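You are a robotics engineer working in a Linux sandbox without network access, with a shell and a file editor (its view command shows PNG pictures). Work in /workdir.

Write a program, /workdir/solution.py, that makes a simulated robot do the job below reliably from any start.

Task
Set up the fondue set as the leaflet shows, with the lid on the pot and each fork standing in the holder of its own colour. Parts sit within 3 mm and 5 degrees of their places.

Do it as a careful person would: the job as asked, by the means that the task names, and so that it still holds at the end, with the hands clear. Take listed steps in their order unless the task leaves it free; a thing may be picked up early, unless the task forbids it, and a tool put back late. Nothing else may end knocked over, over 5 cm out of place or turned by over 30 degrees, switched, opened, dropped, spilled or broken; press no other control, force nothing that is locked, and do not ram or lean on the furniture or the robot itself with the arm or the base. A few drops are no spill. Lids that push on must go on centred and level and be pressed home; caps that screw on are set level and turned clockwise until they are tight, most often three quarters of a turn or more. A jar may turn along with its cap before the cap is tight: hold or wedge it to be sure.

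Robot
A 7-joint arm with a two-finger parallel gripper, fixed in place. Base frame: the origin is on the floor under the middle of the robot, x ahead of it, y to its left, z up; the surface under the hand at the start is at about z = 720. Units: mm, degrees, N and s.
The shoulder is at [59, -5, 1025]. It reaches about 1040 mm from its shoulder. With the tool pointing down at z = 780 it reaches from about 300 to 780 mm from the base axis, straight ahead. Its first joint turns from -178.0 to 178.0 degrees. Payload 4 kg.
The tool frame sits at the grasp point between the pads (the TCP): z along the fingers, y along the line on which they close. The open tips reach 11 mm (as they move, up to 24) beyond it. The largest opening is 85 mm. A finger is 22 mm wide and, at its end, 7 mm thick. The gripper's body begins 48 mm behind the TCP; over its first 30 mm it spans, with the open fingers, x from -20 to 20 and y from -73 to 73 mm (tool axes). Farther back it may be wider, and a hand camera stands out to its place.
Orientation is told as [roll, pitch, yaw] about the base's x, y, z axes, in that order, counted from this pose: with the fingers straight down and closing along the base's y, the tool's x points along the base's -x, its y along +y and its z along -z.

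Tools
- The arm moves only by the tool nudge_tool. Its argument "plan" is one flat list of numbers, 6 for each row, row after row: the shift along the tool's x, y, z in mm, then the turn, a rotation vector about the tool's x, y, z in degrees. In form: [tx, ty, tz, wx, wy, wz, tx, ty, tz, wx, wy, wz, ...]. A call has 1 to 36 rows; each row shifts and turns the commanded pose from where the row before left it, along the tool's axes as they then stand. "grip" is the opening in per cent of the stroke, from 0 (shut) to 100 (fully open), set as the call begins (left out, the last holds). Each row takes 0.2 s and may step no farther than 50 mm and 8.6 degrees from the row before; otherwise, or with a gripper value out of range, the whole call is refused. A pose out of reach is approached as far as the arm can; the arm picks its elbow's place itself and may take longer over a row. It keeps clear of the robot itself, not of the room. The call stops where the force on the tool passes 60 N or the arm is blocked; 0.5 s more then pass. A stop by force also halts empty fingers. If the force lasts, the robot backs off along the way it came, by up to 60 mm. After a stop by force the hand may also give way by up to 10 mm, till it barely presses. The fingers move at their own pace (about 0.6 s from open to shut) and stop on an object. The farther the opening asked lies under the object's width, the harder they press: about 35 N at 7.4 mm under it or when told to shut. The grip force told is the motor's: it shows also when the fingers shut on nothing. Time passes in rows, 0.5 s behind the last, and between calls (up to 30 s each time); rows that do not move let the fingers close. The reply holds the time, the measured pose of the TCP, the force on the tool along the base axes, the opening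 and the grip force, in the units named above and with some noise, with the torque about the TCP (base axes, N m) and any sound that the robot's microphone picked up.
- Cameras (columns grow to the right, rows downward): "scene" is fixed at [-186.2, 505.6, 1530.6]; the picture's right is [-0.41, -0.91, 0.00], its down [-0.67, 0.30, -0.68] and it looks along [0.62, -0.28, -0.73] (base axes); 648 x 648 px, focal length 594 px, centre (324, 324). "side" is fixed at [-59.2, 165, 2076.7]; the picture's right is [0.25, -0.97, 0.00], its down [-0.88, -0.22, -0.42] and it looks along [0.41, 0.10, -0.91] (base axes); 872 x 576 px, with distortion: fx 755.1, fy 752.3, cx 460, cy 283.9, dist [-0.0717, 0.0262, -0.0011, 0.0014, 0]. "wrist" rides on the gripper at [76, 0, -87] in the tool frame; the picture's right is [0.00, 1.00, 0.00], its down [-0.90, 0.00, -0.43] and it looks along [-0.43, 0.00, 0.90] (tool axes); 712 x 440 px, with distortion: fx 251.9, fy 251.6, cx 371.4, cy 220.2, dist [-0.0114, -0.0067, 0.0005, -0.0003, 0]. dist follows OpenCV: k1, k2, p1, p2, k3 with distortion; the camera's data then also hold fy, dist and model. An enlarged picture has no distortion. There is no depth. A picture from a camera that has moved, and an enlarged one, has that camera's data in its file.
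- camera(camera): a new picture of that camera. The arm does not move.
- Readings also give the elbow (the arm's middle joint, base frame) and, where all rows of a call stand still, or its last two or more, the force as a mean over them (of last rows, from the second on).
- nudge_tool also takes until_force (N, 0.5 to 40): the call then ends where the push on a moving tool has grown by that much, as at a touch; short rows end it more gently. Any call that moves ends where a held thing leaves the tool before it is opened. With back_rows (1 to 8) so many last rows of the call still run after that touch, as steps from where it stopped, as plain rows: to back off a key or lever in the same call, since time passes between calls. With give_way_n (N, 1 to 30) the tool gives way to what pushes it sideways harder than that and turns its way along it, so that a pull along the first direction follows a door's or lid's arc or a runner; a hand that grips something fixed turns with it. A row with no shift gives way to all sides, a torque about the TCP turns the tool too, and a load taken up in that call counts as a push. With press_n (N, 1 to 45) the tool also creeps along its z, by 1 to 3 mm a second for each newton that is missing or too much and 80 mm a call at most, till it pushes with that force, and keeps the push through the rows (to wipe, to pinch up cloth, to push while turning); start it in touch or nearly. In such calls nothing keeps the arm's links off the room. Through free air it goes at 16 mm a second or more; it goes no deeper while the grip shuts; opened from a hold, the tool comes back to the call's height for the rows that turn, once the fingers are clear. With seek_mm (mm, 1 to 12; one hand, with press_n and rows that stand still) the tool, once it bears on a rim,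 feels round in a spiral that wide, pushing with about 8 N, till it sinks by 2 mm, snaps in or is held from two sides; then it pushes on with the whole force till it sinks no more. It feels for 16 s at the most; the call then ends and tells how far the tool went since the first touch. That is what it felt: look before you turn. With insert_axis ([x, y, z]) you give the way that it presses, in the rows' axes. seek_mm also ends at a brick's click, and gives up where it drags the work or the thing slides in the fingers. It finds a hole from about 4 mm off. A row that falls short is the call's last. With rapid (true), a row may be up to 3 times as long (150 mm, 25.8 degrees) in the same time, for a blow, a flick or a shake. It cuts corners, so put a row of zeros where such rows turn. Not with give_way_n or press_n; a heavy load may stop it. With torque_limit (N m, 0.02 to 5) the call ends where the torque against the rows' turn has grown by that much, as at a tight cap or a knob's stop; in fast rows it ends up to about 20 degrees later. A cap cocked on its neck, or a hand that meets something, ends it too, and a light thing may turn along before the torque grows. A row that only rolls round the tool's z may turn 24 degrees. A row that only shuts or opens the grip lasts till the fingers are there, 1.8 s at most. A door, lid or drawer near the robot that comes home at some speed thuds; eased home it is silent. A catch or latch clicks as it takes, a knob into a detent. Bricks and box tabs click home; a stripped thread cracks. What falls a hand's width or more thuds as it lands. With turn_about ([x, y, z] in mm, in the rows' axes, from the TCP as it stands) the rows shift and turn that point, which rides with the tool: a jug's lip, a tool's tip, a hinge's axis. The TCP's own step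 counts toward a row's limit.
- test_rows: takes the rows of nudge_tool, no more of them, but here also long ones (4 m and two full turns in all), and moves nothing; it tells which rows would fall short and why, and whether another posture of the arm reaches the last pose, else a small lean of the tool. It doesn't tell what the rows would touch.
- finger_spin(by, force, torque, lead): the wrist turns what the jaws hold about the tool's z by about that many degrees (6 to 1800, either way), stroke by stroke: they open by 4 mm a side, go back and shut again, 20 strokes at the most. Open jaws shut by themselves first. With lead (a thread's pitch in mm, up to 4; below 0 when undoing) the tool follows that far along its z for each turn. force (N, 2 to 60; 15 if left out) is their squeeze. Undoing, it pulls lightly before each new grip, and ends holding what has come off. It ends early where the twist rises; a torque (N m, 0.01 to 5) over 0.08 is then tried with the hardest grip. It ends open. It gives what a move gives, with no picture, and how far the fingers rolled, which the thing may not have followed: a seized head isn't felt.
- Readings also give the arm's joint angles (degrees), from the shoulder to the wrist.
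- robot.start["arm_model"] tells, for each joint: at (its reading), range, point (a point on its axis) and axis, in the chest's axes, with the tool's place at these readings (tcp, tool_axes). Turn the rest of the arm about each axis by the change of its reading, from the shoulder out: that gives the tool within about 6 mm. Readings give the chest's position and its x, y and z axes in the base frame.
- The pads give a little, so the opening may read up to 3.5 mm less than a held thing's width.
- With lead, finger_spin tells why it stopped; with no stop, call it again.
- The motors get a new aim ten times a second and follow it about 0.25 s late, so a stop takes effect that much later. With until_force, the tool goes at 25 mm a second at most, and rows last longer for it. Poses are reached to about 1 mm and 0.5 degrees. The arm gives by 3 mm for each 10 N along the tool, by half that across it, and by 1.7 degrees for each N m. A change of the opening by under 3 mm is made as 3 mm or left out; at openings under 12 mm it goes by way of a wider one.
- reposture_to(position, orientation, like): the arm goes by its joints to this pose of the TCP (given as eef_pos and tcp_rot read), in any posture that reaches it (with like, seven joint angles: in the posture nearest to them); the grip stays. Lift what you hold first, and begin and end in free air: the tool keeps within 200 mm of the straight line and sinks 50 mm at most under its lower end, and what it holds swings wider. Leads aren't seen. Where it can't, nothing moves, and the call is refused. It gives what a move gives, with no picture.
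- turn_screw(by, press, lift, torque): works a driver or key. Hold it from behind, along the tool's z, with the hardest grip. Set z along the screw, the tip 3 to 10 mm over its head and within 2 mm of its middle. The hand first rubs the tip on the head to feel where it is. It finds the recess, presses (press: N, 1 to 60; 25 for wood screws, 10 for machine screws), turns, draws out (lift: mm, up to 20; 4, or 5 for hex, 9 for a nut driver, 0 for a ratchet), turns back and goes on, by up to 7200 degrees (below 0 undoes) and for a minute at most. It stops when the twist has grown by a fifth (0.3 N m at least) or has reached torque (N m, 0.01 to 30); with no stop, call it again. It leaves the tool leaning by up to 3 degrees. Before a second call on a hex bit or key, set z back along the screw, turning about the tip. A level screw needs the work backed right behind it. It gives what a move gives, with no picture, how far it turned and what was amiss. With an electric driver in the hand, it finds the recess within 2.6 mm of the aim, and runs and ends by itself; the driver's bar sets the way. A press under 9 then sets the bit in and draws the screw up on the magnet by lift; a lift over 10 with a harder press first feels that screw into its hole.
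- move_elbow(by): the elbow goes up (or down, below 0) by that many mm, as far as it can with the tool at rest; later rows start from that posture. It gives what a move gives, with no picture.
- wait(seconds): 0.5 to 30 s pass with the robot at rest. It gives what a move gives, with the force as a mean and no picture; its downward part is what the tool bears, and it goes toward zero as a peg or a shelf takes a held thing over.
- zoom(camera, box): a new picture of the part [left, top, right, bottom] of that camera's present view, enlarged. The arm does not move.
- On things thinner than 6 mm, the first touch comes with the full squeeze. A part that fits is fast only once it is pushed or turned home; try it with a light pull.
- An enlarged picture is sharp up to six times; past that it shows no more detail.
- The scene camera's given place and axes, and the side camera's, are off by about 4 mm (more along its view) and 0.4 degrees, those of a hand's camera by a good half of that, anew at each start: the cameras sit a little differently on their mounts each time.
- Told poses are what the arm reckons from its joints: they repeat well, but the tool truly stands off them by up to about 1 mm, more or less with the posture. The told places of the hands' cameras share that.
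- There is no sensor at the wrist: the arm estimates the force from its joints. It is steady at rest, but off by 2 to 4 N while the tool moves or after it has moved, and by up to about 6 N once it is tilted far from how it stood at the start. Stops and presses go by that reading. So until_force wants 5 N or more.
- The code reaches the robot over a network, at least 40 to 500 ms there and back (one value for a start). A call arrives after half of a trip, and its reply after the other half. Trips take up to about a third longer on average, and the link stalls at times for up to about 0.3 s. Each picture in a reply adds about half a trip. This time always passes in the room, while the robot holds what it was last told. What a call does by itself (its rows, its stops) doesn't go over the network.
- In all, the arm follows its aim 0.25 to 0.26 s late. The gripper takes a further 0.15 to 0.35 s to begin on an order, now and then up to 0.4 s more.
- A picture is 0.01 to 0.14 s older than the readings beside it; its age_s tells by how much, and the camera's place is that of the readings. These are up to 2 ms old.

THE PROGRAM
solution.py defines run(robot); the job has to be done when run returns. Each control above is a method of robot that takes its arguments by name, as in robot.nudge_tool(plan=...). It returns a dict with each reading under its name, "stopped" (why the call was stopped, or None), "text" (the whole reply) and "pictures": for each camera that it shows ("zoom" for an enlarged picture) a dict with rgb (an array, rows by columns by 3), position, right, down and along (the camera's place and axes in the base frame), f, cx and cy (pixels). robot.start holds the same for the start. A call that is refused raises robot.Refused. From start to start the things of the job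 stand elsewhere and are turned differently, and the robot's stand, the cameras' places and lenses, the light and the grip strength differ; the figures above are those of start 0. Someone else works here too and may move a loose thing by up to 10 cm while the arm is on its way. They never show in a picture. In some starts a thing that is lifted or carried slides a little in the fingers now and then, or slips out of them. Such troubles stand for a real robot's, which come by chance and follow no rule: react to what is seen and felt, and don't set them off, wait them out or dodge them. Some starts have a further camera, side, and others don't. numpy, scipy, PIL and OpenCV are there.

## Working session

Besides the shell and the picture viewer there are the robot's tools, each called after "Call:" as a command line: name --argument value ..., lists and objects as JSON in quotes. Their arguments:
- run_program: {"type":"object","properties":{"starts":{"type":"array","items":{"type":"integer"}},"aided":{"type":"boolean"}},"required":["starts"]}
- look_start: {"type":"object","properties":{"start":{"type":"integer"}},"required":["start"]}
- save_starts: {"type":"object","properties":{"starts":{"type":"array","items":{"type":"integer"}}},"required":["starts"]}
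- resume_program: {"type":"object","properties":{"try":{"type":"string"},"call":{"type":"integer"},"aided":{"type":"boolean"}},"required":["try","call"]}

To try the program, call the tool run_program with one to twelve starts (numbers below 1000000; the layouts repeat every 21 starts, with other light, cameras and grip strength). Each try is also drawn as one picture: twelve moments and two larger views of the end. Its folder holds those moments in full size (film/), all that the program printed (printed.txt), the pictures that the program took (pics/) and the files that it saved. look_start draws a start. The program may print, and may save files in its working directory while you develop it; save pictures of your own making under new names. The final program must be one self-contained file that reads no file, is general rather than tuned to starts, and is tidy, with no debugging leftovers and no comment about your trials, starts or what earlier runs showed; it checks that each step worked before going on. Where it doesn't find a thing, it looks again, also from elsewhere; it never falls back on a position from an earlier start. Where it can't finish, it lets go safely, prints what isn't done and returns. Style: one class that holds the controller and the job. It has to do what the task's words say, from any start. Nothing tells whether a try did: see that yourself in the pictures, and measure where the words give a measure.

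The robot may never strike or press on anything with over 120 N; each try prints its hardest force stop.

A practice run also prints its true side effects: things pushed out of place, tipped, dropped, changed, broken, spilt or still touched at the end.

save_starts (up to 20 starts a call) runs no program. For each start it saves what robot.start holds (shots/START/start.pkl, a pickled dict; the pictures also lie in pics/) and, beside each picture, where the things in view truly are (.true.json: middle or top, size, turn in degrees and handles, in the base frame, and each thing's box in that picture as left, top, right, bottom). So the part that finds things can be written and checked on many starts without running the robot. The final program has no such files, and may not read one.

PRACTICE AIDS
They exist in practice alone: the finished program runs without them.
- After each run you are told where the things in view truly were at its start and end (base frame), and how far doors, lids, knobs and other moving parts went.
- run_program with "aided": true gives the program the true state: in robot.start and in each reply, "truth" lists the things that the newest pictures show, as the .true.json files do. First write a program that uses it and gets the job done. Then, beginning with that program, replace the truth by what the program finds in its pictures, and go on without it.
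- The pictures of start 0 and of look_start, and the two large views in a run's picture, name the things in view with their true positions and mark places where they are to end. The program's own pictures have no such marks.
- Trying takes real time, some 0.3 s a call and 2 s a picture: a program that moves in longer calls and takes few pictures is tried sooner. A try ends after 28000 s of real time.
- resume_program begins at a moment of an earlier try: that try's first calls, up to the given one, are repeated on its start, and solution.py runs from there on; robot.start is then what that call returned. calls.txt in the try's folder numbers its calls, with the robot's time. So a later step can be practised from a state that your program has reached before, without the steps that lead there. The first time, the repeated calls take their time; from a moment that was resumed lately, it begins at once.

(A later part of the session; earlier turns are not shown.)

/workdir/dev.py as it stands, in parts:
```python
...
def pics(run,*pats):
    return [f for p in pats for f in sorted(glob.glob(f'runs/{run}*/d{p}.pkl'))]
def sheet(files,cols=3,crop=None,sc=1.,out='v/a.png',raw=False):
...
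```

```bash
cd /workdir && sed 's/  */ /g' runs/022_start43/log.txt | grep -vE "options|TRUE-mine|  fit|hold " | awk '/ring/{f=1} f' | cut -c1-210 | grep -vE " fit | way " | head -150
```

```text
 49.5 #24 spot ring [(0.6, [382.0, 527.0]), (0.11, [123.0, 299.0]), (0.09, [156.0, 281.0])]
 49.5 #24 spot block [(0.55, [235.0, 425.0]), (0.25, [263.0, 393.0]), (0.2, [206.0, 458.0])]
 49.5 #24 spot rack [(0.58, [525.0, 615.0]), (0.2, [555.0, 583.0]), (0.21, [498.0, 645.0])]
 49.5 #24 spot tin [(0.7, [331.0, 211.0]), (0.15, [296.0, 309.0]), (0.14, [895.0, 375.0])]
 49.5 #24 spot collar [(0.52, [474.0, 142.0])]
 49.5 #24 spot cup [(0.64, [296.0, 300.0]), (0.35, [903.0, 369.0])]
 71.7 #28 legs [0.56 0.56 0.55 0.1 0.08 0.13]
 83.3 #34 forks [0.57 0.66 0.54 0.66 0.66 0.55]
 83.3 #34 tints ['green', 'white', 'red', 'blue', 'orange', 'yellow'] [0.69 0.87 0.67 0.74 0.78 0.78] [0.05 0. 0.18 0.02 0.11 0.07]
 83.3 #34 grasp cup twist -66.87 lean 0.04 bend 21.81 width 54 cost 0.0
 95.1 #39 gripped 53.9 [ 0.89 0.41 0.23 -0.14 0.01 0.27] [-0.8, 1.6, 0.6] 24.5
 96.5 #41 lower cup twist -52.7 lean 0.04 bend 48.9
 106.7 #48 lowered [ 0.61 0.42 0.67 -0.19 -0.32 0.28] [-2.3, 1.9, 4.9] [-0.35, -0.33, 0.15] -48.4
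 110.1 #51 grasp tin twist 7.15 lean 0.05 bend 19.88 width 45 cost 0.0
 121.7 #56 gripped 44.4 [-0.01 0.59 -0.08 -0.2 -0.12 0. ] [0.3, 2.9, -0.9] 24.5
 123.3 #58 lower tin twist -7.83 lean 0.25 bend 51.63
 134.6 #65 lowered [ 0.05 0.75 0.6 -0.12 0.21 0.06] [-2.5, 2.1, 3.0] [-0.55, -0.2, 0.13] -9.0
 137.8 #68 grasp collar twist 3.35 lean 0.01 bend 27.92 width 53 cost 0.0
 149.4 #73 gripped 54.8 [ 0.11 -0.21 -0.31 -0.09 0.1 0.13] [0.6, 0.7, 0.6] 24.7
 150.8 #75 lower collar twist -7.99 lean 0.3 bend 50.79
 163.1 #82 lowered [ 1.13 -0.31 0.47 0.08 -0.28 -0.04] [-3.3, 2.8, 4.5] [-0.54, -0.62, 0.07] -8.0
 166.3 #85 grasp first leg twist -6.8 lean 15.26 bend 63.91 width 10 cost 10
 178.9 #91 gripped 9.9 [ 0.35 -0.43 0.35 0.17 0.25 -0.4 ] [-0.9, 2.1, -0.1] 25.1
 180.3 #93 lower first leg twist -47.32 lean 19.9 bend 41.1
 184.0 #95 DROPPED first leg after 131.05 [608.6, 497.1, 868.9]
 190.1 #100 LOST first leg [582.3 333. 865.3]
 201.6 #107 again first leg [(0.32, [393, 143, 735], 100), (0.31, [388, 141, 736], 92), (0.31, [399, 160, 760], 69), (0.3, [420, 123, 741], 93)] [([498.0, 661.0, 781.0], 4), ([533.0, 622.0, 781.0], 4), ([642.0,
 259.0 #135 again first leg [(0.63, [643, 415, 726], 89), (0.62, [643, 415, 726], 89), (0.38, [707, 761, 777], 96), (0.36, [640, 399, 734], 82)] [([498.0, 661.0, 781.0], 4), ([533.0, 622.0, 781.0], 4), ([642.0,
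 299.1 #141 grasp first leg twist 54.64 lean 44.56 bend 47.68 width 14 cost 0.0
 314.4 #147 gripped 14.1 [ 0.48 -0.31 -0.29 -0.06 0.13 -0.36] [-2.2, 2.7, 0.3] 24.6
 315.8 #149 lower first leg twist -77.15 lean 44.87 bend 70.82
 332.5 #157 lowered [-0.44 -0.93 0.07 -0.51 0.15 0.15] [-3.2, 2.0, 4.2] [-0.1, -0.22, -0.03] -26.0
 335.9 #160 grasp second leg twist -9.99 lean 16.28 bend 63.75 width 10 cost 10
 350.5 #166 gripped 9.9 [ 0.26 0.5 1.04 -0.25 -0.16 -0.37] [-1.9, 3.0, 0.7] 25.0
 351.9 #168 lower second leg twist -47.58 lean 20.77 bend 43.99
 356.7 #170 DROPPED second leg after 268.64 [626.9, 405.7, 880.2]
 362.0 #175 LOST second leg [582.7 333.8 862.7]
 373.8 #182 again second leg [(0.34, [388, 143, 734], 99), (0.26, [438, 331, 726], 90), (0.25, [418, 123, 738], 102), (0.23, [411, 145, 756], 71)] [([498.0, 661.0, 781.0], 5), ([681.0, 420.0, 725.0], 90), ([463
 432.2 #210 again second leg [(0.71, [681, 420, 725], 90), (0.71, [681, 420, 726], 90), (0.34, [705, 753, 783], 97), (0.32, [678, 420, 727], 87)] [([498.0, 661.0, 781.0], 5), ([681.0, 420.0, 725.0], 90), ([463.
 472.5 #216 grasp second leg twist -20.2 lean 15.55 bend 50.49 width 14 cost 0.0
 485.2 #221 gripped 17.2 [-0.18 0.37 -0.33 0.15 0.51 0.06] [-3.7, 2.5, -0.2] 24.9
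 486.6 #223 spare [(27, [475.0, 199.0, 724.0], 90), (27, [314.0, 266.0, 724.0], 90), (25, [282.0, 242.0, 724.0], 90), (21, [437.0, 186.0, 724.0], 90)]
 486.6 #223 lower second leg twist -92.76 lean 16.4 bend 40.08
 499.6 #229 STOP stopped in row 6: the force on the tool changed by as much as was aske [474.8, 145.6, 747.8] [-2.3, 1.8, 0.3] 17.6
 499.6 #229 lowered [-0.55 -2.01 -0.63 0.15 0.02 0.07] [-2.3, 1.8, 0.3] [-0.22, -0.48, 0.22] -74.1
 513.8 #237 grasp second leg twist 81.81 lean 54.61 bend 63.79 width 14 cost 0.0
 529.5 #243 gripped 14.3 [ 1.11 0.42 -1.13 0.11 -0.07 -0.08] [-4.9, 4.3, 1.7] 24.8
 530.9 #245 lower second leg twist -135.77 lean 35.32 bend 41.02
 549.9 #253 lowered [-0.49 0.75 -0.21 0.24 0.26 -0.39] [-4.8, 3.4, 2.4] [-0.22, -0.55, -0.48] -64.5
 553.4 #256 grasp third leg twist -14.83 lean 15.02 bend 66.69 width 10 cost 0.0
 569.8 #263 gripped 9.9 [-0.3 -0.34 -0.29 -0.06 0.26 -0.23] [-3.8, 1.9, -1.5] 25.0
 571.1 #265 lower third leg twist 61.53 lean 20.3 bend 45.9
 574.8 #267 DROPPED third leg after 114.05 [494.2, 574.9, 849.6]
 580.4 #272 LOST third leg [495.8 414.9 840.1]
 593.9 #279 again third leg [(0.64, [440, 336, 729], 85), (0.37, [325, 619, 776], 92), (0.24, [300, 594, 776], 85), (0.21, [561, 366, 728], 90)] [([490.0, 612.0, 739.0], 73), ([584.0, 332.0, 778.0], 2), ([463.0
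 657.2 #307 again third leg [(0.53, [491, 612, 739], 73), (0.35, [707, 760, 778], 95), (0.31, [712, 768, 784], 62), (0.22, [120, 230, 772], 72)] [([490.0, 612.0, 739.0], 73), ([584.0, 332.0, 778.0], 2), ([463.0
 696.5 #313 grasp third leg twist 4.58 lean 18.5 bend 34.02 width 16 cost 10
 710.4 #319 gripped 17.2 [ 0.71 -2.27 -0.28 0.07 0.11 -0.24] [-1.6, 1.7, -0.3] 24.7
 711.8 #321 spare [(29, [455.0, 196.0, 725.0], 90), (27, [296.0, 257.0, 725.0], 90), (25, [275.0, 223.0, 725.0], 90), (13, [380.0, 180.0, 725.0], 90)]
 711.8 #321 lower third leg twist -111.21 lean 1.0 bend 29.79
 726.8 #327 lowered [ 0.94 -0.1 -0. -0.49 -0.35 0.53] [-1.4, 3.5, 2.5] [-0.44, -0.32, 0.11] -57.2
 741.4 #335 grasp third leg twist 84.42 lean 54.74 bend 64.92 width 14 cost 0.0
 756.8 #340 gripped 14.3 [ 1.1 0.64 -0.91 -0.02 0.2 -0.08] [-3.3, 6.0, 0.8] 24.6
 758.2 #342 lower third leg twist 150.97 lean 34.69 bend 28.58
 772.9 #349 lowered [ 0.84 -0.62 -0.49 -0.43 0.04 -0.2 ] [-0.9, 3.3, 1.9] [-0.47, -0.38, -0.13] 121.8
 775.7 #352 grasp ring twist -26.97 lean 0.05 bend 59.11 width 32 cost 0.0
 792.1 #359 gripped 31.9 [-0. -0.26 0.03 0.11 -0.12 -0.02] [-0.9, 3.9, 0.1] 25.1
 793.5 #360 STOP stopped in row 4: the held thing left the tool; the commanded pose is [340.7, 579.7, 763.9] [-1.8, 3.5, -1.8] 0.0
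 793.5 #360 LOST ring [340.7 579.7 763.9]
 804.9 #367 again ring [(0.67, [389, 527, 725], 0), (0.67, [389, 527, 725], 0), (0.67, [390, 527, 725], 0), (0.67, [390, 527, 725], 0)] [([378.0, 519.0, 725.0], 0)]
 818.4 #373 grasp ring twist -27.16 lean 0.2 bend 58.81 width 32 cost 0.0
 827.9 #377 STOP stopped in row 10: the force on the tool changed by as much as was ask [340.3, 579.8, 751.1] [-2.6, 3.1, 1.4] 52.4
 829.3 #378 LOST ring [340.5 580.2 795.7]
 834.1 #381 MOVED pot ring [378.0, 519.0, 725.0] -> [410.0, 565.0, 725.0] tilt 0 job ring tcp [252.7, 555.6, 1036.9]
 840.1 #385 again ring [(0.67, [422, 574, 725], 0), (0.67, [422, 574, 725], 0), (0.67, [422, 574, 725], 0), (0.23, [417, 574, 765], 10)] [([410.0, 565.0, 725.0], 0)]
 853.2 #391 grasp ring twist -25.39 lean 0.37 bend 71.18 width 32 cost 0.0
 864.5 #396 gripped 31.9 [-0.39 0.24 -0.53 -0.02 0.11 0.09] [-1.5, 3.1, 0.6] 25.0
 865.9 #398 lower ring twist -28.39 lean 0.37 bend 61.99
 877.5 #405 lowered [-0.07 0.07 -0.51 -0.1 0.17 -0.01] [0.0, 0.5, 1.1] [0.12, -0.14, 0.23] -2.5
 880.5 #408 grasp pot twist -9.75 lean 0.04 bend 63.88 width 5 cost 0.0
 893.3 #413 gripped 5.3 [-0. -0.58 -0.5 0.38 0.18 0.11] [-3.9, 3.6, 0.8] 23.9
 895.2 #415 lower pot twist 60.73 lean 2.07 bend 74.77
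 907.3 #422 lowered [-0.43 -0.14 -0.55 0.07 0.09 -0.25] [-1.4, 4.0, -2.2] [-0.52, -0.6, 0.21] 76.4
 911.4 #425 grasp lid twist -6.26 lean 0.05 bend 45.27 width 30 cost 0.0
 924.0 #431 gripped 29.7 [-0.18 0.11 0.78 -0.02 -0.43 -0.24] [-0.7, 3.0, -0.6] 24.7
 925.4 #433 lower lid twist 6.99 lean 0.3 bend 69.99
 938.9 #440 lowered [-0.08 0.28 -0.52 0.03 0.05 -0.1 ] [-0.1, 4.5, 0.4] [-0.71, -0.08, 0.17] 30.0
 942.1 #443 grasp blue fork twist 16.7 lean 4.72 bend 41.88 width 13 cost 0.0
 954.6 #449 gripped 12.8 [ 0.06 -0.07 -0.91 -0.02 -0. 0.11] [-3.4, 2.5, -0.4] 24.6
 956.8 #451 lower blue fork twist -119.4 lean 0.12 bend 56.43
 960.1 #453 DROPPED blue fork after 84.36 [205.6, 400.7, 987.8]
 970.5 #458 LOST blue fork [504.7 249.3 954. ]
 984.5 #465 again blue fork [(0.06, [384, 150, 729], 92), (0.06, [364, 164, 726], 89), (0.05, [347, 181, 726], 89), (0.04, [405, 133, 727], 90)] [([-384.0, 259.0, 6.0], 90)]
1005.1 #475 again blue fork [(0.1, [845, 381, 731], 87), (0.08, [737, 487, 729], 88), (0.08, [741, 484, 729], 87), (0.08, [854, 376, 734], 86)] [([-384.0, 259.0, 6.0], 90)]
1005.1 #475 STOPPED the blue fork is not to be found [([-384.0, 259.0, 6.0], 90)]
1005.1 #475 grasp white fork twist -23.03 lean 4.62 bend 40.28 width 13 cost 0.0
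1027.4 #480 gripped 12.8 [0.2 0.01 0.4 0.15 0.17 0.11] [-1.1, 1.1, -1.6] 24.6
1029.6 #482 lower white fork twist -87.69 lean 0.11 bend 61.07
1033.7 #484 DROPPED white fork after 89.62 [274.1, 302.2, 940.6]
1041.0 #489 LOST white fork [548.5 255.8 952.8]
1054.1 #496 again white fork [(0.34, [398, 129, 726], 89), (0.32, [427, 101, 726], 89), (0.31, [431, 104, 731], 93), (0.3, [395, 137, 735], 96)] [([127.0, 223.0, 6.0], 90)]
1104.4 #524 again white fork [(0.41, [700, 520, 728], 90), (0.4, [859, 378, 728], 88), (0.4, [744, 481, 729], 87), (0.4, [744, 482, 729], 87)] [([127.0, 223.0, 6.0], 90)]
1147.2 #542 STOPPED the white fork lies where the fingers cannot get at it [([127.0, 223.0, 6.0], 90)]
1147.2 #542 grasp orange fork twist 14.69 lean 4.88 bend 47.17 width 13 cost 0.0
1162.9 #548 gripped 12.8 [ 0.57 0.05 -0.17 -0.32 -0.08 0.12] [-2.2, 1.6, 1.3] 24.8
1165.1 #550 lower orange fork twist -73.01 lean 0.29 bend 67.44
1168.5 #552 DROPPED orange fork after 113.27 [209.7, 460.6, 1016.2]
1177.8 #557 LOST orange fork [586. 278.9 953.4]
1190.5 #564 again orange fork [(0.05, [418, 117, 727], 90), (0.04, [423, 113, 727], 90), (0.04, [427, 133, 748], 81), (0.03, [430, 122, 742], 77)] [([211.0, 462.0, 821.0], 12)]
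1211.1 #574 again orange fork [(0.58, [211, 462, 820], 12), (0.33, [528, 592, 744], 96), (0.28, [215, 446, 910], 169), (0.28, [205, 462, 831], 14)] [([211.0, 462.0, 821.0], 12)]
1233.3 #580 grasp orange fork twist -17.24 lean 12.36 bend 38.33 width 13 cost 0.0
1245.0 #585 gripped 12.8 [-0.73 -0.19 -0.89 -0.13 -0.28 0.51] [-1.8, 3.3, -0.4] 24.8
1246.4 #587 lower orange fork twist -73.1 lean 0.26 bend 67.35
1263.2 #594 lowered [ 1.31 -0. 0.23 -0.05 -0.24 -0.08] [-3.4, 2.4, 4.7] [-0.32, -0.28, 0.21] -57.5
1266.6 #597 grasp green fork twist 69.14 lean 5.09 bend 42.78 width 13 cost 0.0
1280.2 #602 gripped 12.8 [ 0.03 0.47 -0.82 -0.04 0.18 -0.07] [-2.6, 1.6, -0.2] 25.2
1282.4 #604 lower green fork twist -44.22 lean 0.17 bend 54.5
1296.6 #611 lowered [ 0.08 0.26 -0.36 -0.08 0.08 0.02] [-2.6, 1.5, 7.1] [-0.31, -0.2, 0.1] -32.0
1300.0 #614 grasp yellow fork twist -33.1 lean 4.61 bend 44.28 width 13 cost 0.0
1311.0 #620 gripped 12.8 [-0.79 -0.66 -0.65 -0.14 0.01 0.01] [-3.3, -0.2, 1.7] 25.0
1313.2 #622 lower yellow fork twist -107.27 lean 0.16 bend 58.17
1317.4 #624 DROPPED yellow fork after 117.95 [263.4, 383.7, 946.7]
1323.0 #629 LOST yellow fork [417.1 387. 953.4]
1336.6 #636 again yellow fork [(0.72, [357, 363, 732], 84), (0.72, [357, 363, 731], 84), (0.72, [357, 363, 732], 84), (0.59, [357, 363, 736], 88)] [([357.0, 364.0, 731.0], 84)]
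1351.3 #642 grasp yellow fork twist 131.58 lean 6.3 bend 25.66 width 5 cost 10
1367.7 #647 gripped 4.4 [-0.14 -0.6 -0.16 0. -0.27 0.03] [-1.0, 2.6, -1.6] 21.5
1369.1 #649 spare [(36, [372.0, 230.0, 726.0], 90), (36, [415.0, 237.0, 726.0], 90), (36, [539.0, 23.0, 726.0], 90), (35, [268.0, 330.0, 726.0], 90)]
1369.1 #649 lower yellow fork twist 112.66 lean 0.28 bend 24.59
1369.1 #649 route lacks 5.17 [ 1.01 23. ]
1377.7 #650 SHORT [422.0, 188.4, 787.3] [21.1, 36.2, -8.6, 113.3, 9.4, 30.8, 105.7] 22.9
1379.5 #652 MOVED fondue stand base [514.0, 351.0, 749.0] -> [539.0, 259.0, 749.0] tilt 0 job yellow fork tcp [427.4, 182.5, 785.6]
1379.5 #652 MOVED burner cup [515.0, 352.0, 743.0] -> [539.0, 259.0, 743.0] tilt 0 job yellow fork tcp [427.4, 182.5, 785.6]
1379.5 #652 MOVED fuel tin [515.0, 352.0, 751.0] -> [539.0, 261.0, 751.0] tilt 0 job yellow fork tcp [427.4, 182.5, 785.6]
1379.5 #652 MOVED flame collar [516.0, 352.0, 765.0] -> [539.0, 262.0, 765.0] tilt 0 job yellow fork tcp [427.4, 182.5, 785.6]
1379.5 #652 MOVED bowed leg [495.0, 422.0, 778.0] -> [472.0, 282.0, 778.0] tilt 1 job yellow fork tcp [427.4, 182.5, 785.6]
1379.5 #652 MOVED bowed leg [472.0, 282.0, 778.0] -> [593.0, 306.0, 778.0] tilt 0 job yellow fork tcp [427.4, 182.5, 785.6]
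1379.5 #652 MOVED bowed leg [593.0, 306.0, 778.0] -> [553.0, 189.0, 778.0] tilt 1 job yellow fork tcp [427.4, 182.5, 785.6]
1379.5 #652 MOVED pot ring [508.0, 345.0, 819.0] -> [541.0, 250.0, 819.0] tilt 0 job yellow fork tcp [427.4, 182.5, 785.6]
1379.5 #652 MOVED fondue pot [515.0, 352.0, 849.0] -> [540.0, 257.0, 849.0] tilt 0 job yellow fork tcp [427.4, 182.5, 785.6]
1379.5 #652 MOVED pot lid [515.0, 352.0, 894.0] -> [541.0, 257.0, 894.0] tilt 0 job yellow fork tcp [427.4, 182.5, 785.6]
1379.5 #652 MOVED green fondue fork [416.0, 344.0, 812.0] -> [495.0, 168.0, 811.0] tilt 4 job yellow fork tcp [427.4, 182.5, 785.6]
1379.5 #652 MOVED orange fondue fork [588.0, 276.0, 811.0] -> [644.0, 278.0, 811.0] tilt 4 job yellow fork tcp [427.4, 182.5, 785.6]
1382.8 #655 SHORT [426.8, 182.5, 764.2] [22.4, 38.8, -6.1, 115.0, 10.8, 25.2, 102.5] 25.3
1383.9 #656 STOP stopped in row 3: the force on the tool passed its limit at 67 N (the [426.8, 182.7, 764.7] [-4.4, 1.7, 4.1] 24.0
1383.9 #656 lowered [17.64 2.48 -1.86 2.41 1.5 1.06] [-4.4, 1.7, 4.1] [-0.55, -0.37, 1.03] 102.8
1383.9 #656 NOT HOME
1386.7 #659 MOVED green fondue fork [495.0, 168.0, 811.0] -> [486.0, 170.0, 811.0] tilt 4 job yellow fork tcp [424.7, 182.4, 786.0]
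1386.7 #659 MOVED orange fondue fork [644.0, 278.0, 811.0] -> [635.0, 280.0, 811.0] tilt 4 job yellow fork tcp [424.7, 182.4, 786.0]
1390.0 #662 SHORT [427.1, 182.5, 766.6] [21.6, 38.6, -7.3, 114.6, 11.9, 26.1, 102.2] 24.4
1391.3 #663 STOP stopped in row 3: the force on the tool changed by as much as was aske [427.2, 182.7, 765.2] [-4.7, 2.6, 0.9] 23.1
```

```bash
cd /workdir && ls runs/022_start43 | grep -v '^d[0-9]' | head -60; ls runs/022_start43/film | head -20; cat runs/022_start43/printed.txt | head -20
```

```text
calls.txt
film
film.png
joints.txt
log.txt
pics
printed.txt
solution.py
state_100_lost_first_leg.pkl
state_141_try_first_leg.pkl
state_160_try_second_leg.pkl
state_175_lost_second_leg.pkl
state_216_try_second_leg.pkl
state_237_try_second_leg.pkl
state_256_try_third_leg.pkl
state_272_lost_third_leg.pkl
state_313_try_third_leg.pkl
state_335_try_third_leg.pkl
state_34_try_cup.pkl
state_352_try_ring.pkl
state_360_lost_ring.pkl
state_373_try_ring.pkl
state_378_lost_ring.pkl
state_391_try_ring.pkl
state_408_try_pot.pkl
state_425_try_lid.pkl
state_443_try_blue_fork.pkl
state_458_lost_blue_fork.pkl
state_475_try_white_fork.pkl
state_489_lost_white_fork.pkl
state_51_try_tin.pkl
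state_542_try_orange_fork.pkl
state_542_try_white_fork.pkl
state_557_lost_orange_fork.pkl
state_580_try_orange_fork.pkl
state_597_try_green_fork.pkl
state_614_try_yellow_fork.pkl
state_629_lost_yellow_fork.pkl
state_642_try_yellow_fork.pkl
state_676_lost_yellow_fork.pkl
state_689_try_yellow_fork.pkl
state_68_try_collar.pkl
state_691_lost_yellow_fork.pkl
state_705_try_yellow_fork.pkl
state_707_lost_yellow_fork.pkl
state_721_try_yellow_fork.pkl
state_723_lost_yellow_fork.pkl
state_737_try_yellow_fork.pkl
state_739_lost_yellow_fork.pkl
state_752_try_red_fork.pkl
state_768_lost_red_fork.pkl
state_781_try_red_fork.pkl
state_799_lost_red_fork.pkl
state_812_try_red_fork.pkl
state_831_lost_red_fork.pkl
state_844_try_red_fork.pkl
state_85_try_first_leg.pkl
state_863_lost_red_fork.pkl
state_904_try_red_fork.pkl
state_925_try_red_fork.pkl
00_0s.png
01_78s.png
02_117s.png
03_188s.png
04_327s.png
05_467s.png
06_728s.png
07_950s.png
08_1184s.png
09_1456s.png
10_1713s.png
11_2080s.png
```

```bash
cd /workdir && ls runs/022_start43/ | grep -E "yellow.*jpg" | head -30; sed -n 645,655p runs/022_start43/calls.txt | cut -c1-200; sed 's/  */ /g' runs/022_start43/log.txt | grep -E "#64[0-9]" | cut -c1-250
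```

```text
d228_yellow_fork.jpg
d229_held_yellow_fork.jpg
d230_held_yellow_fork.jpg
d231_held_yellow_fork.jpg
d232_again_yellow_fork.jpg
d233_again_yellow_fork.jpg
d234_again_yellow_fork.jpg
d235_closely_yellow_fork.jpg
d236_closely_yellow_fork.jpg
d237_closely_yellow_fork.jpg
d238_yellow_fork.jpg
d239_held_yellow_fork.jpg
d240_held_yellow_fork.jpg
d241_held_yellow_fork.jpg
d242_held_yellow_fork.jpg
d243_held_yellow_fork.jpg
d244_closely_yellow_fork.jpg
d245_closely_yellow_fork.jpg
d246_closely_yellow_fork.jpg
d247_again_yellow_fork.jpg
d248_again_yellow_fork.jpg
d249_again_yellow_fork.jpg
d250_closely_yellow_fork.jpg
d251_closely_yellow_fork.jpg
d252_closely_yellow_fork.jpg
d253_again_yellow_fork.jpg
d254_again_yellow_fork.jpg
d255_again_yellow_fork.jpg
d256_closely_yellow_fork.jpg
d257_closely_yellow_fork.jpg
645 1363.1 s zoom
646 1366.5 s nudge_tool
647 1367.7 s nudge_tool
648 1369.1 s nudge_tool
649 1369.2 s zoom
650 1377.7 s nudge_tool
651 1379.5 s nudge_tool
652 1379.5 s zoom
653 1380.6 s nudge_tool
654 1380.7 s zoom
655 1382.8 s nudge_tool
1351.3 #642 options [0.71 0.71 0.71 0.46 0.45 0.47]
1351.3 #642 closely yellow fork 0.71 [356.66 363.38 732.01] TRUE-mine [ 0.3 0.6 -1. ] tilt 84/83.7
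1351.3 #642 UNSEATED yellow fork [143.16 27.43 -6.12 2.36 -83.68 2.64] TRUE-mine [ 0.3 0.6 -1. ] tilt 84/83.7
1351.3 #642 grasp yellow fork twist 131.58 lean 6.3 bend 25.66 width 5 cost 10
1363.0 #645 fit yellow fork [ 0.33 -0.2 -1.27 0.01 -0.17 0. ] support 0.85
1363.0 #645 TRUE-mine [ 1.6 0.5 -1. ] tilt 84/83.9
1367.7 #647 gripped 4.4 [-0.14 -0.6 -0.16 0. -0.27 0.03] [-1.0, 2.6, -1.6] 21.5
1369.1 #649 hold firm [-0.02 0.05 -0.04 -0.03 0.01 -0.08] foot [-0.01 -0.05 -0.05] [0.78 0.75 0.79 0.32 0.33 0.37 0.33] 4.4
1369.1 #649 TRUE-mine [ 1.6 -0.2 -0.4] in tool [-1.5 -0.3 0.6] tilt 84/83.9
1369.1 #649 spare [(36, [372.0, 230.0, 726.0], 90), (36, [415.0, 237.0, 726.0], 90), (36, [539.0, 23.0, 726.0], 90), (35, [268.0, 330.0, 726.0], 90)]
1369.1 #649 lower yellow fork twist 112.66 lean 0.28 bend 24.59
1369.1 #649 route lacks 5.17 [ 1.01 23. ]
```

```bash
cd /workdir && python3 -c "
from dev import *
sheet(pics('022_start43','235*','236*','239*','240*'),2,raw=True)
"
```

```text
(no output)
```

View /workdir/v/a.png

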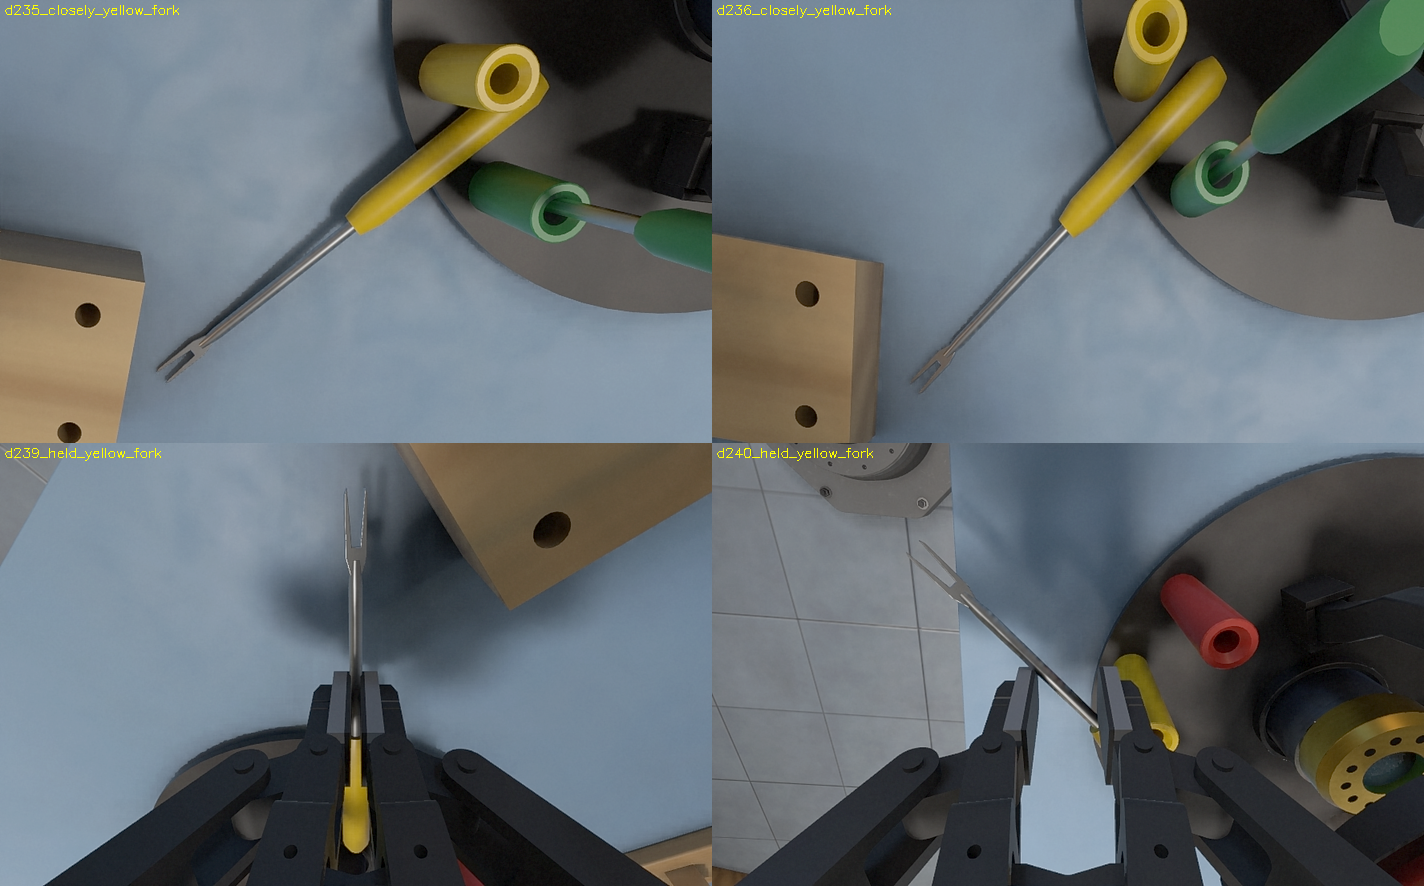

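```bash
cd /workdir && sed 's/  */ /g' runs/022_start43/log.txt | awk '/grasp red fork/{f=1} f' | grep -E "grasp|gripped|lower|LOST|STOP|SHORT|spare|hold|closely|route|SEATED" | cut -c1-170 | head -40; echo; sed 's/  */ /g' runs/022_start49/log.txt | awk '/grasp first leg/{f=1} f' | grep -E "grasp|gripped|lower|LOST|STOP|SHORT|spare|hold|closely|route|SEATED|HOME|TRUE.*tool" | cut -c1-170 | head -50
```

```text
1577.2 #752 grasp red fork twist 4.26 lean 4.68 bend 45.26 width 13 cost 0.0
1591.7 #759 gripped 12.8 [-0.04 0.12 0.05 0.26 0.29 0.03] [-1.7, 0.7, 1.0] 25.2
1593.9 #761 hold firm [ 0.03 -0.06 0.06 0. 0.11 -0. ] foot [ 0.33 -0.06 0.06] [0.76 0.75 0.76 0.76 0.59 0.55 0.5 ] 12.8
1593.9 #761 lower red fork twist -92.99 lean 0.18 bend 63.48
1604.2 #768 hold firm [-0. -0.1 -0. 0.29 -0.01 0. ] foot [-0.03 -0.86 -0.01] [0.01 0.01 0. 0.01 0.01 0.01 0. ] 0.0
1604.2 #768 LOST red fork [441.1 423.4 954. ]
1632.6 #781 closely red fork 0.64 [262.23 450.14 772.08] TRUE-mine [-0.2 -0.1 -0.1] tilt 90/89.8
1632.6 #781 UNSEATED red fork [-84.22 65.41 42.72 -3.72 -89.74 -3.73] TRUE-mine [-0.2 -0.1 -0.1] tilt 90/89.8
1632.6 #781 grasp red fork twist -60.02 lean 45.8 bend 47.82 width 13 cost 0.0
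1650.1 #787 gripped 12.3 [ 0.05 0.69 -0.12 0.34 -0.12 -0.14] [-2.0, 1.3, -2.2] 25.2
1651.5 #789 hold firm [-0.19 -0.1 0.02 -0.21 -0.03 0.32] foot [-0.24 0.69 0.06] [0.79 0.79 0.77 0.77 0.77 0.56 0.55] 12.3
1651.5 #789 lower red fork twist 70.41 lean 44.1 bend 98.1
1660.7 #793 hold firm [-0.3 -0.1 -0.14 -0.22 0.01 0.26] foot [-0.28 0.64 -0.15] [0.72 0.74 0.73 0.73 0.35 0.34 0.32] 12.3
1668.0 #796 lowered [ 0.91 -0.72 -3.64 -0.13 0.16 -0.12] [-2.8, 1.3, -2.4] [-0.16, -0.5, 0.4] 41.1
1671.0 #799 LOST red fork [411.3 478.2 895.9]
1699.3 #812 closely red fork 0.66 [395.15 373.99 726. ] TRUE-mine [-0.1 0. -0. ] tilt 90/89.7
1699.3 #812 UNSEATED red fork [ 22.41 39.39 -3.45 3.94 -89.68 3.96] TRUE-mine [-0.1 0. -0. ] tilt 90/89.7
1699.3 #812 grasp red fork twist 36.95 lean 21.74 bend -16.02 width 13 cost 0.0
1714.0 #818 gripped 12.8 [-0.71 0.37 -0.05 -0.06 -0.01 0.14] [-2.7, 0.6, 1.3] 24.9
1715.4 #820 hold firm [ 0.18 -0.09 -0.37 0.29 0.18 -0.42] foot [ 0.43 -1.5 -0.82] [0.81 0.82 0.82 0.82 0.65 0.55 0.56] 12.8
1715.4 #820 lower red fork twist 84.74 lean 68.2 bend 101.41
1715.4 #820 route lacks 0.61 [ 2.43 23. ]
1727.2 #825 hold firm [-0.34 -0.13 0.16 0.09 -0.18 -0.1 ] foot [-0.58 -0.49 0.6 ] [0.79 0.79 0.79 0.8 0.39 0.4 0.36] 12.8
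1734.5 #828 lowered [-0.16 -0.02 -2.03 0.05 0.17 0.16] [-2.7, 2.2, -2.2] [-0.24, -0.4, 0.32] 48.7
1737.5 #831 LOST red fork [387.4 478. 906.4]
1767.4 #844 closely red fork 0.74 [401.87 437.21 726.03] TRUE-mine [ 0.1 -0.2 -0. ] tilt 90/89.8
1767.4 #844 UNSEATED red fork [ 44.51 -21.69 -3.37 -1.79 -89.76 -1.8 ] TRUE-mine [ 0.1 -0.2 -0. ] tilt 90/89.8
1767.4 #844 grasp red fork twist 72.78 lean 45.77 bend 88.82 width 13 cost 0.0
1784.2 #850 gripped 12.8 [-0.46 0.14 0.47 -0.28 0.24 0.31] [-1.6, 2.3, -1.2] 24.9
1785.7 #852 hold firm [-0.09 -0.03 -0.11 0.1 -0.07 0.06] foot [-0.25 -0.35 -0.23] [0.78 0.38 0.78 0.77 0.28 0.21 0.2 ] 12.8
1785.7 #852 lower red fork twist -64.7 lean 44.31 bend 58.29
1785.7 #852 route lacks 17.31 [ 6.99 23. ]
1799.3 #857 hold firm [-0.08 -0.04 -0.13 0.06 0.06 0.04] foot [ 0.06 -0.25 -0.02] [0.82 0.81 0.82 0.82 0.82 0.64 0.42] 12.8
1806.5 #860 lowered [ 0.55 -0.97 -3.64 -0.07 0.03 -0.27] [-2.4, 1.0, -1.2] [-0.12, -0.54, 0.23] -105.2
1809.5 #863 LOST red fork [382.3 439.7 931.3]
1837.2 #876 closely red fork 0.19 [427.99 312.67 774.45] TRUE-mine [ 49. 166.3 -48.5] tilt 90/89.4 OFF
1847.0 #882 closely red fork 0.1 [437.94 293.87 758.04] TRUE-mine [ 39.1 185.1 -32. ] tilt 90/101.8 OFF
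1856.7 #888 closely red fork 0.08 [562.46 301.35 770.7 ] TRUE-mine [-85.5 177.7 -44.7] tilt 90/84.2 OFF
1900.2 #904 closely red fork 0.75 [477.45 478.58 726.21] TRUE-mine [-0.4 0.4 -0.2] tilt 90/89.6
1900.2 #904 UNSEATED red fork [ 33.31 -36.23 -3.45 4.26 -89.52 4.29] TRUE-mine [-0.4 0.4 -0.2] tilt 90/89.6

 202.9 #88 grasp first leg twist 1.5 lean 15.24 bend 52.32 width 10 cost 10
 218.2 #94 gripped 10.0 [ 0.41 -0.24 -0.15 -0.11 0.29 -0.25] [1.5, -0.4, 2.1] 32.8
 219.9 #96 hold firm [-0.03 0.18 -0.26 0.16 0.29 -0.03] foot [ 0.4 -0.04 -0.05] [0.6 0.62 0.61 0.6 0.36 0.31 0.35] 10.0
 219.9 #96 TRUE-mine [ 0. -1. 0.4] in tool [-0.6 0.7 -0.6] tilt 4/2.9
 219.9 #96 lower first leg twist -46.23 lean 20.01 bend 36.9
 232.4 #103 hold firm [-0. -0. -0. 0. -0. -0.] foot [-0. -0. -0.] [0. 0. 0. 0. 0. 0. 0.] 0.0
 232.4 #103 TRUE-mine [ 41.7 215.2 -93.2] in tool [ -45.9 -218.7 82.4] tilt 90/0.2 OFF
 232.4 #103 LOST first leg [548.4 297.6 864.9]
 268.9 #116 closely first leg 0.14 [339.26 118.95 737.13] TRUE-mine [249.7 394.1 -12.1] tilt 90/88.7 OFF
 283.4 #122 closely first leg 0.27 [540.57 294.84 779.62] TRUE-mine [ 48.4 218.2 -54.6] tilt 90/20.5 OFF
 297.7 #128 closely first leg 0.13 [510.73 327.46 730.85] TRUE-mine [ 78.3 185.5 -5.8] tilt 90/93.1 OFF
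 363.2 #144 closely first leg 0.62 [589.52 513.07 725.83] TRUE-mine [-0.5 -0.1 -0.8] tilt 90/89.0
 363.2 #144 UNSEATED first leg [-44.26 187.58 -4.15 -84.55 32.41 -32.32] TRUE-mine [-0.5 -0.1 -0.8] tilt 90/89.0
 363.2 #144 grasp first leg twist -17.73 lean 15.98 bend 45.69 width 14 cost 0.0
 377.6 #149 gripped 17.2 [-0.56 0.24 0.02 -0.25 0.05 -0.16] [0.3, -0.5, 1.9] 32.9
 379.3 #151 hold SLID [ 0.75 0.28 0.15 -1.61 -0.68 6.1 ] foot [ 2.03 -5.6 -0.16] [0.19 0.78 0.79 0.79 0.38 0.26 0.23] 17.2
 379.3 #151 TRUE-mine [ 0. -0.3 -0.7] in tool [-0.3 0.3 0.7] tilt 90/89.6
 379.3 #151 spare [(27, [445.0, 140.0, 725.0], 90), (27, [375.0, 192.0, 725.0], 90), (24, [339.0, 176.0, 725.0], 90), (23, [401.0, 81.0, 725.0], 90)]
 379.3 #151 lower first leg twist -94.23 lean 15.73 bend 30.51
 390.7 #155 hold SLID [ 0.66 1.44 0.24 1.67 -0.72 7.3 ] foot [ 2.31 -6.04 -0.88] [0.22 0.74 0.69 0.68 0.33 0.26 0.23] 17.2
 390.7 #155 TRUE-mine [-0.6 -0.7 -1.7] in tool [0.1 0.7 1.8] tilt 90/90.1
 395.9 #157 STOP stopped in row 6: the force on the tool changed by as much as was aske [438.8, 85.8, 748.5] [0.4, -1.8, 1.8] 17.2
 395.9 #157 lowered [-0.06 -1.26 0.78 0.06 0.03 0.36] [0.4, -1.8, 1.8] [0.47, 0.32, 0.37] -79.9
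 412.2 #165 closely first leg 0.66 [445.19 89.5 727.05] TRUE-mine [-0.2 -0.5 -2.1] tilt 90/88.4
 412.2 #165 UNSEATED first leg [ 88.45 99.81 -3.87 -86.5 23.66 -28.65] TRUE-mine [-0.2 -0.5 -2.1] tilt 90/88.4
 412.2 #165 grasp first leg twist -98.08 lean 53.11 bend 60.93 width 14 cost 0.0
 431.4 #171 gripped 14.8 [-1.65 0.17 -0.19 0.41 -0.19 -0.26] [4.9, 1.6, 5.0] 33.2
 433.2 #173 hold firm [0.84 0.27 0.59 0.97 1.09 0. ] foot [ 2.13 -0.89 0.81] [0.34 0.4 0.38 0.38 0.14 0.17 0.23] 14.8
 433.2 #173 TRUE-mine [ 0.9 3.5 -1.9] in tool [-0.6 -1.1 3.9] tilt 90/88.4 OFF
 433.2 #173 lower first leg twist 43.46 lean 35.61 bend 41.05
 447.4 #178 hold SLID [ 5.03 -0.45 -5.19 -0.17 0.91 -0.16] foot [ 6.08 -0.18 -4.82] [0.22 0.39 0.39 0.36 0.22 0.25 0.25] 14.8
 447.4 #178 TRUE-mine [-2. 1.5 -4.3] in tool [-1.8 -1.7 4.3] tilt 9/0.2 OFF
 453.4 #181 STOP stopped in row 5: the force on the tool changed by as much as was aske [552.9, 275.7, 814.7] [5.6, -0.8, 1.6] 14.8
 453.4 #181 lowered [ 0.38 0.94 19.49 0.35 0.2 0.04] [5.6, -0.8, 1.6] [0.23, 0.76, 0.67] 101.3
 453.4 #181 NOT HOME
 460.2 #186 hold SLID [ 6.06 -0.45 -7.05 0.21 0.5 -0.17] foot [ 6.63 -0.64 -6.9 ] [0.22 0.35 0.32 0.26 0.29 0.28 0.21] 14.8
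 460.2 #186 TRUE-mine [-1.9 1.5 -3.7] in tool [-1.5 -1.7 3.9] tilt 9/0.3 OFF
 466.0 #189 STOP stopped in row 5: the force on the tool changed by as much as was aske [552.7, 275.3, 814.9] [3.9, -0.8, 2.7] 14.8
 466.0 #189 lowered [-0.12 0.94 19.33 0.45 0.35 0.08] [3.9, -0.8, 2.7] [-0.15, 0.61, 0.4] 101.1
 466.0 #189 NOT HOME
 472.9 #194 hold firm [ 0.15 0.19 0.1 -0.3 0.96 -0.65] foot [1.18 0.79 0.51] [0.26 0.31 0.29 0.27 0.24 0.22 0.23] 14.8
 472.9 #194 TRUE-mine [-2. 1.7 -4.2] in tool [-1.6 -1.8 4.3] tilt 9/0.3 OFF
 478.8 #197 STOP stopped in row 5: the force on the tool changed by as much as was aske [552.6, 275.3, 815.3] [4.6, -0.3, 2.4] 14.8
grasp_force: 32.9
 498.3 #199 STOP stopped in row 4: the force on the tool changed by as much as was aske [557.8, 273.2, 805.4] [0.8, -1.0, 1.1] 14.4
 498.3 #199 lowered [ 4.45 0.22 10.73 0.66 1.3 0.07] [0.8, -1.0, 1.1] [0.1, 0.39, 0.2] 100.0
 498.3 #199 NOT HOME
 500.2 #200 spare []
 504.3 #201 STOP stopped in row 11: the force on the tool changed by as much as was ask [556.8, 273.8, 804.3] [3.0, -0.8, 3.8] 14.0
 507.9 #204 UNSEATED first leg [ 1.64 -1.06 9.57 -0.5 2.11 1.02] TRUE-mine [-1.9 2.4 -8.9] tilt 3/2.2 OFF
```

View /workdir/runs/022_start43/film/00_0s.png

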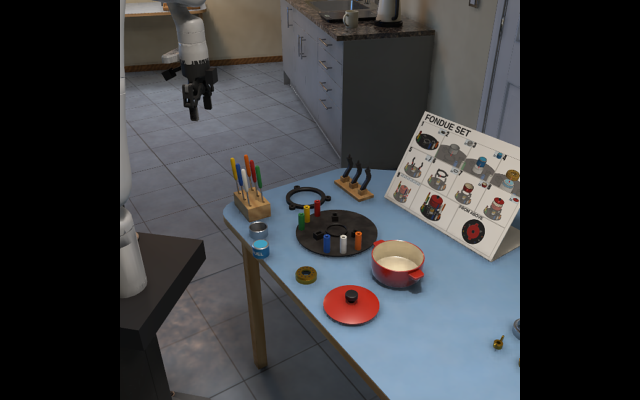

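```bash
cd /workdir && grep -h " spot " runs/01[0-9]_*/log.txt runs/022*/log.txt | python3 -c "
import sys,re,collections
d=collections.defaultdict(list); e=collections.defaultdict(list)
for l in sys.stdin:
    w=l.split()
    if float(w[0])>100: continue
    o=sorted(eval(l[l.index('['):]),reverse=True)
    if o: d[w[3]].append(o[0][0]); e[w[3]].append(o[1][0] if len(o)>1 else 0)
for k in d: print(k,len(d[k]),sorted(d[k])[:8],'second',sorted(e[k])[-5:])
"; grep -h "fit base" runs/017*/log.txt runs/022*/log.txt | awk '{print $NF}' | sort -n | awk '{a[NR]=$1} END{for(i=1;i<=30;i++) printf "%s ",a[i]; print "n",NR, "median",a[int(NR/2)]}'; grep -h " way " runs/017*/log.txt | awk '{print $4,$5}' | sort -n | uniq -c | sort -k2 -n | awk '{printf "%s:%s/%s ",$1,$2,$3}'
```

```text
[(0.59, 3 [0.59, 0.59, 0.59] second [0.1, 0.12, 0.23]
[(0.63, 8 [0.63, 0.63, 0.63, 0.63, 0.63, 0.63, 0.63, 0.63] second [0.16, 0.18, 0.19, 0.19, 0.48]
[(0.62, 7 [0.62, 0.62, 0.62, 0.62, 0.62, 0.62, 0.62] second [0.18, 0.18, 0.2, 0.21, 0.46]
[(0.53, 6 [0.53, 0.53, 0.53, 0.53, 0.53, 0.53] second [0.1, 0.11, 0.24, 0.25, 0.28]
[(0.56, 4 [0.56, 0.56, 0.56, 0.56] second [0.22, 0.22, 0.23, 0.25]
[(0.72, 1 [0.72] second [0.17]
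[(0.47, 2 [0.47, 0.47] second [0, 0]
[(0.65, 11 [0.65, 0.65, 0.65, 0.65, 0.65, 0.65, 0.65, 0.65] second [0, 0.16, 0.18, 0.18, 0.19]
[(0.57, 10 [0.57, 0.57, 0.57, 0.57, 0.57, 0.57, 0.57, 0.57] second [0.23, 0.23, 0.24, 0.25, 0.28]
[(0.55, 5 [0.55, 0.55, 0.55, 0.55, 0.55] second [0.11, 0.21, 0.24, 0.24, 0.24]
[(0.64, 5 [0.64, 0.64, 0.64, 0.64, 0.64] second [0.16, 0.17, 0.19, 0.2, 0.21]
[(0.61, 9 [0.61, 0.61, 0.61, 0.61, 0.61, 0.61, 0.61, 0.61] second [0.16, 0.18, 0.19, 0.37, 0.38]
[(0.6, 8 [0.6, 0.6, 0.6, 0.6, 0.6, 0.6, 0.6, 0.6] second [0.14, 0.24, 0.24, 0.25, 0.38]
[(0.5, 3 [0.5, 0.5, 0.5] second [0, 0.22, 0.23]
[(0.58, 4 [0.58, 0.58, 0.58, 0.58] second [0.11, 0.12, 0.24, 0.26]
[(0.44, 2 [0.44, 0.44] second [0, 0]
[(0.69, 2 [0.69, 0.69] second [0.17, 0.37]
[(0.41, 1 [0.41] second [0]
[(0.67, 4 [0.67, 0.67, 0.67, 0.67] second [0.18, 0.19, 0.19, 0.4]
[(0.49, 4 [0.49, 0.49, 0.49, 0.49] second [0, 0, 0.23, 0.25]
[(0.71, 1 [0.71] second [0.17]
[(0.48, 2 [0.48, 0.48] second [0, 0.11]
[(0.66, 2 [0.66, 0.66] second [0, 0]
[(0.52, 1 [0.52] second [0.17]
[(0.51, 2 [0.51, 0.51] second [0.11, 0.2]
[(0.54, 1 [0.54] second [0.22]
[(0.68, 1 [0.68] second [0.17]
[(0.39, 1 [0.39] second [0]
[(0.46, 2 [0.46, 0.46] second [0, 0]
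pot 19 [0.51, 0.54, 0.54, 0.55, 0.55, 0.56, 0.56, 0.57] second [0.12, 0.12, 0.13, 0.13, 0.13]
lid 19 [0.59, 0.6, 0.61, 0.61, 0.61, 0.62, 0.62, 0.63] second [0.21, 0.21, 0.22, 0.22, 0.22]
ring 19 [0.44, 0.55, 0.55, 0.56, 0.56, 0.57, 0.57, 0.57] second [0.12, 0.13, 0.13, 0.15, 0.18]
block 19 [0.49, 0.5, 0.51, 0.51, 0.51, 0.52, 0.52, 0.52] second [0.25, 0.25, 0.25, 0.26, 0.26]
rack 19 [0.49, 0.51, 0.52, 0.52, 0.53, 0.54, 0.54, 0.55] second [0.23, 0.24, 0.27, 0.27, 0.27]
tin 19 [0.51, 0.53, 0.57, 0.59, 0.6, 0.62, 0.62, 0.63] second [0.19, 0.19, 0.2, 0.2, 0.21]
collar 19 [0.28, 0.31, 0.35, 0.36, 0.39, 0.39, 0.4, 0.4] second [0, 0, 0, 0, 0]
cup 19 [0.5, 0.54, 0.59, 0.59, 0.6, 0.61, 0.63, 0.64] second [0.38, 0.4, 0.41, 0.42, 0.48]
0.01 0.04 0.07 0.08 0.62 0.63 0.63 0.63 0.64 0.64 0.64 0.65 0.65 0.65 0.66 0.66 0.66 0.66 0.66 0.66 0.66 0.67 0.67 0.67 0.67 0.68 0.68 0.68 0.68 0.68 n 203 median 0.74
6:40/100 24:40/50 59:40/0 1:60/0 1:60/100 2:80/100 11:80/50 12:80/0 1:100/100 1:120/100 20:120/0 2:140/100 1:160/100 9:160/0 3:180/100 5:180/50 10:200/100 12:200/0 
```

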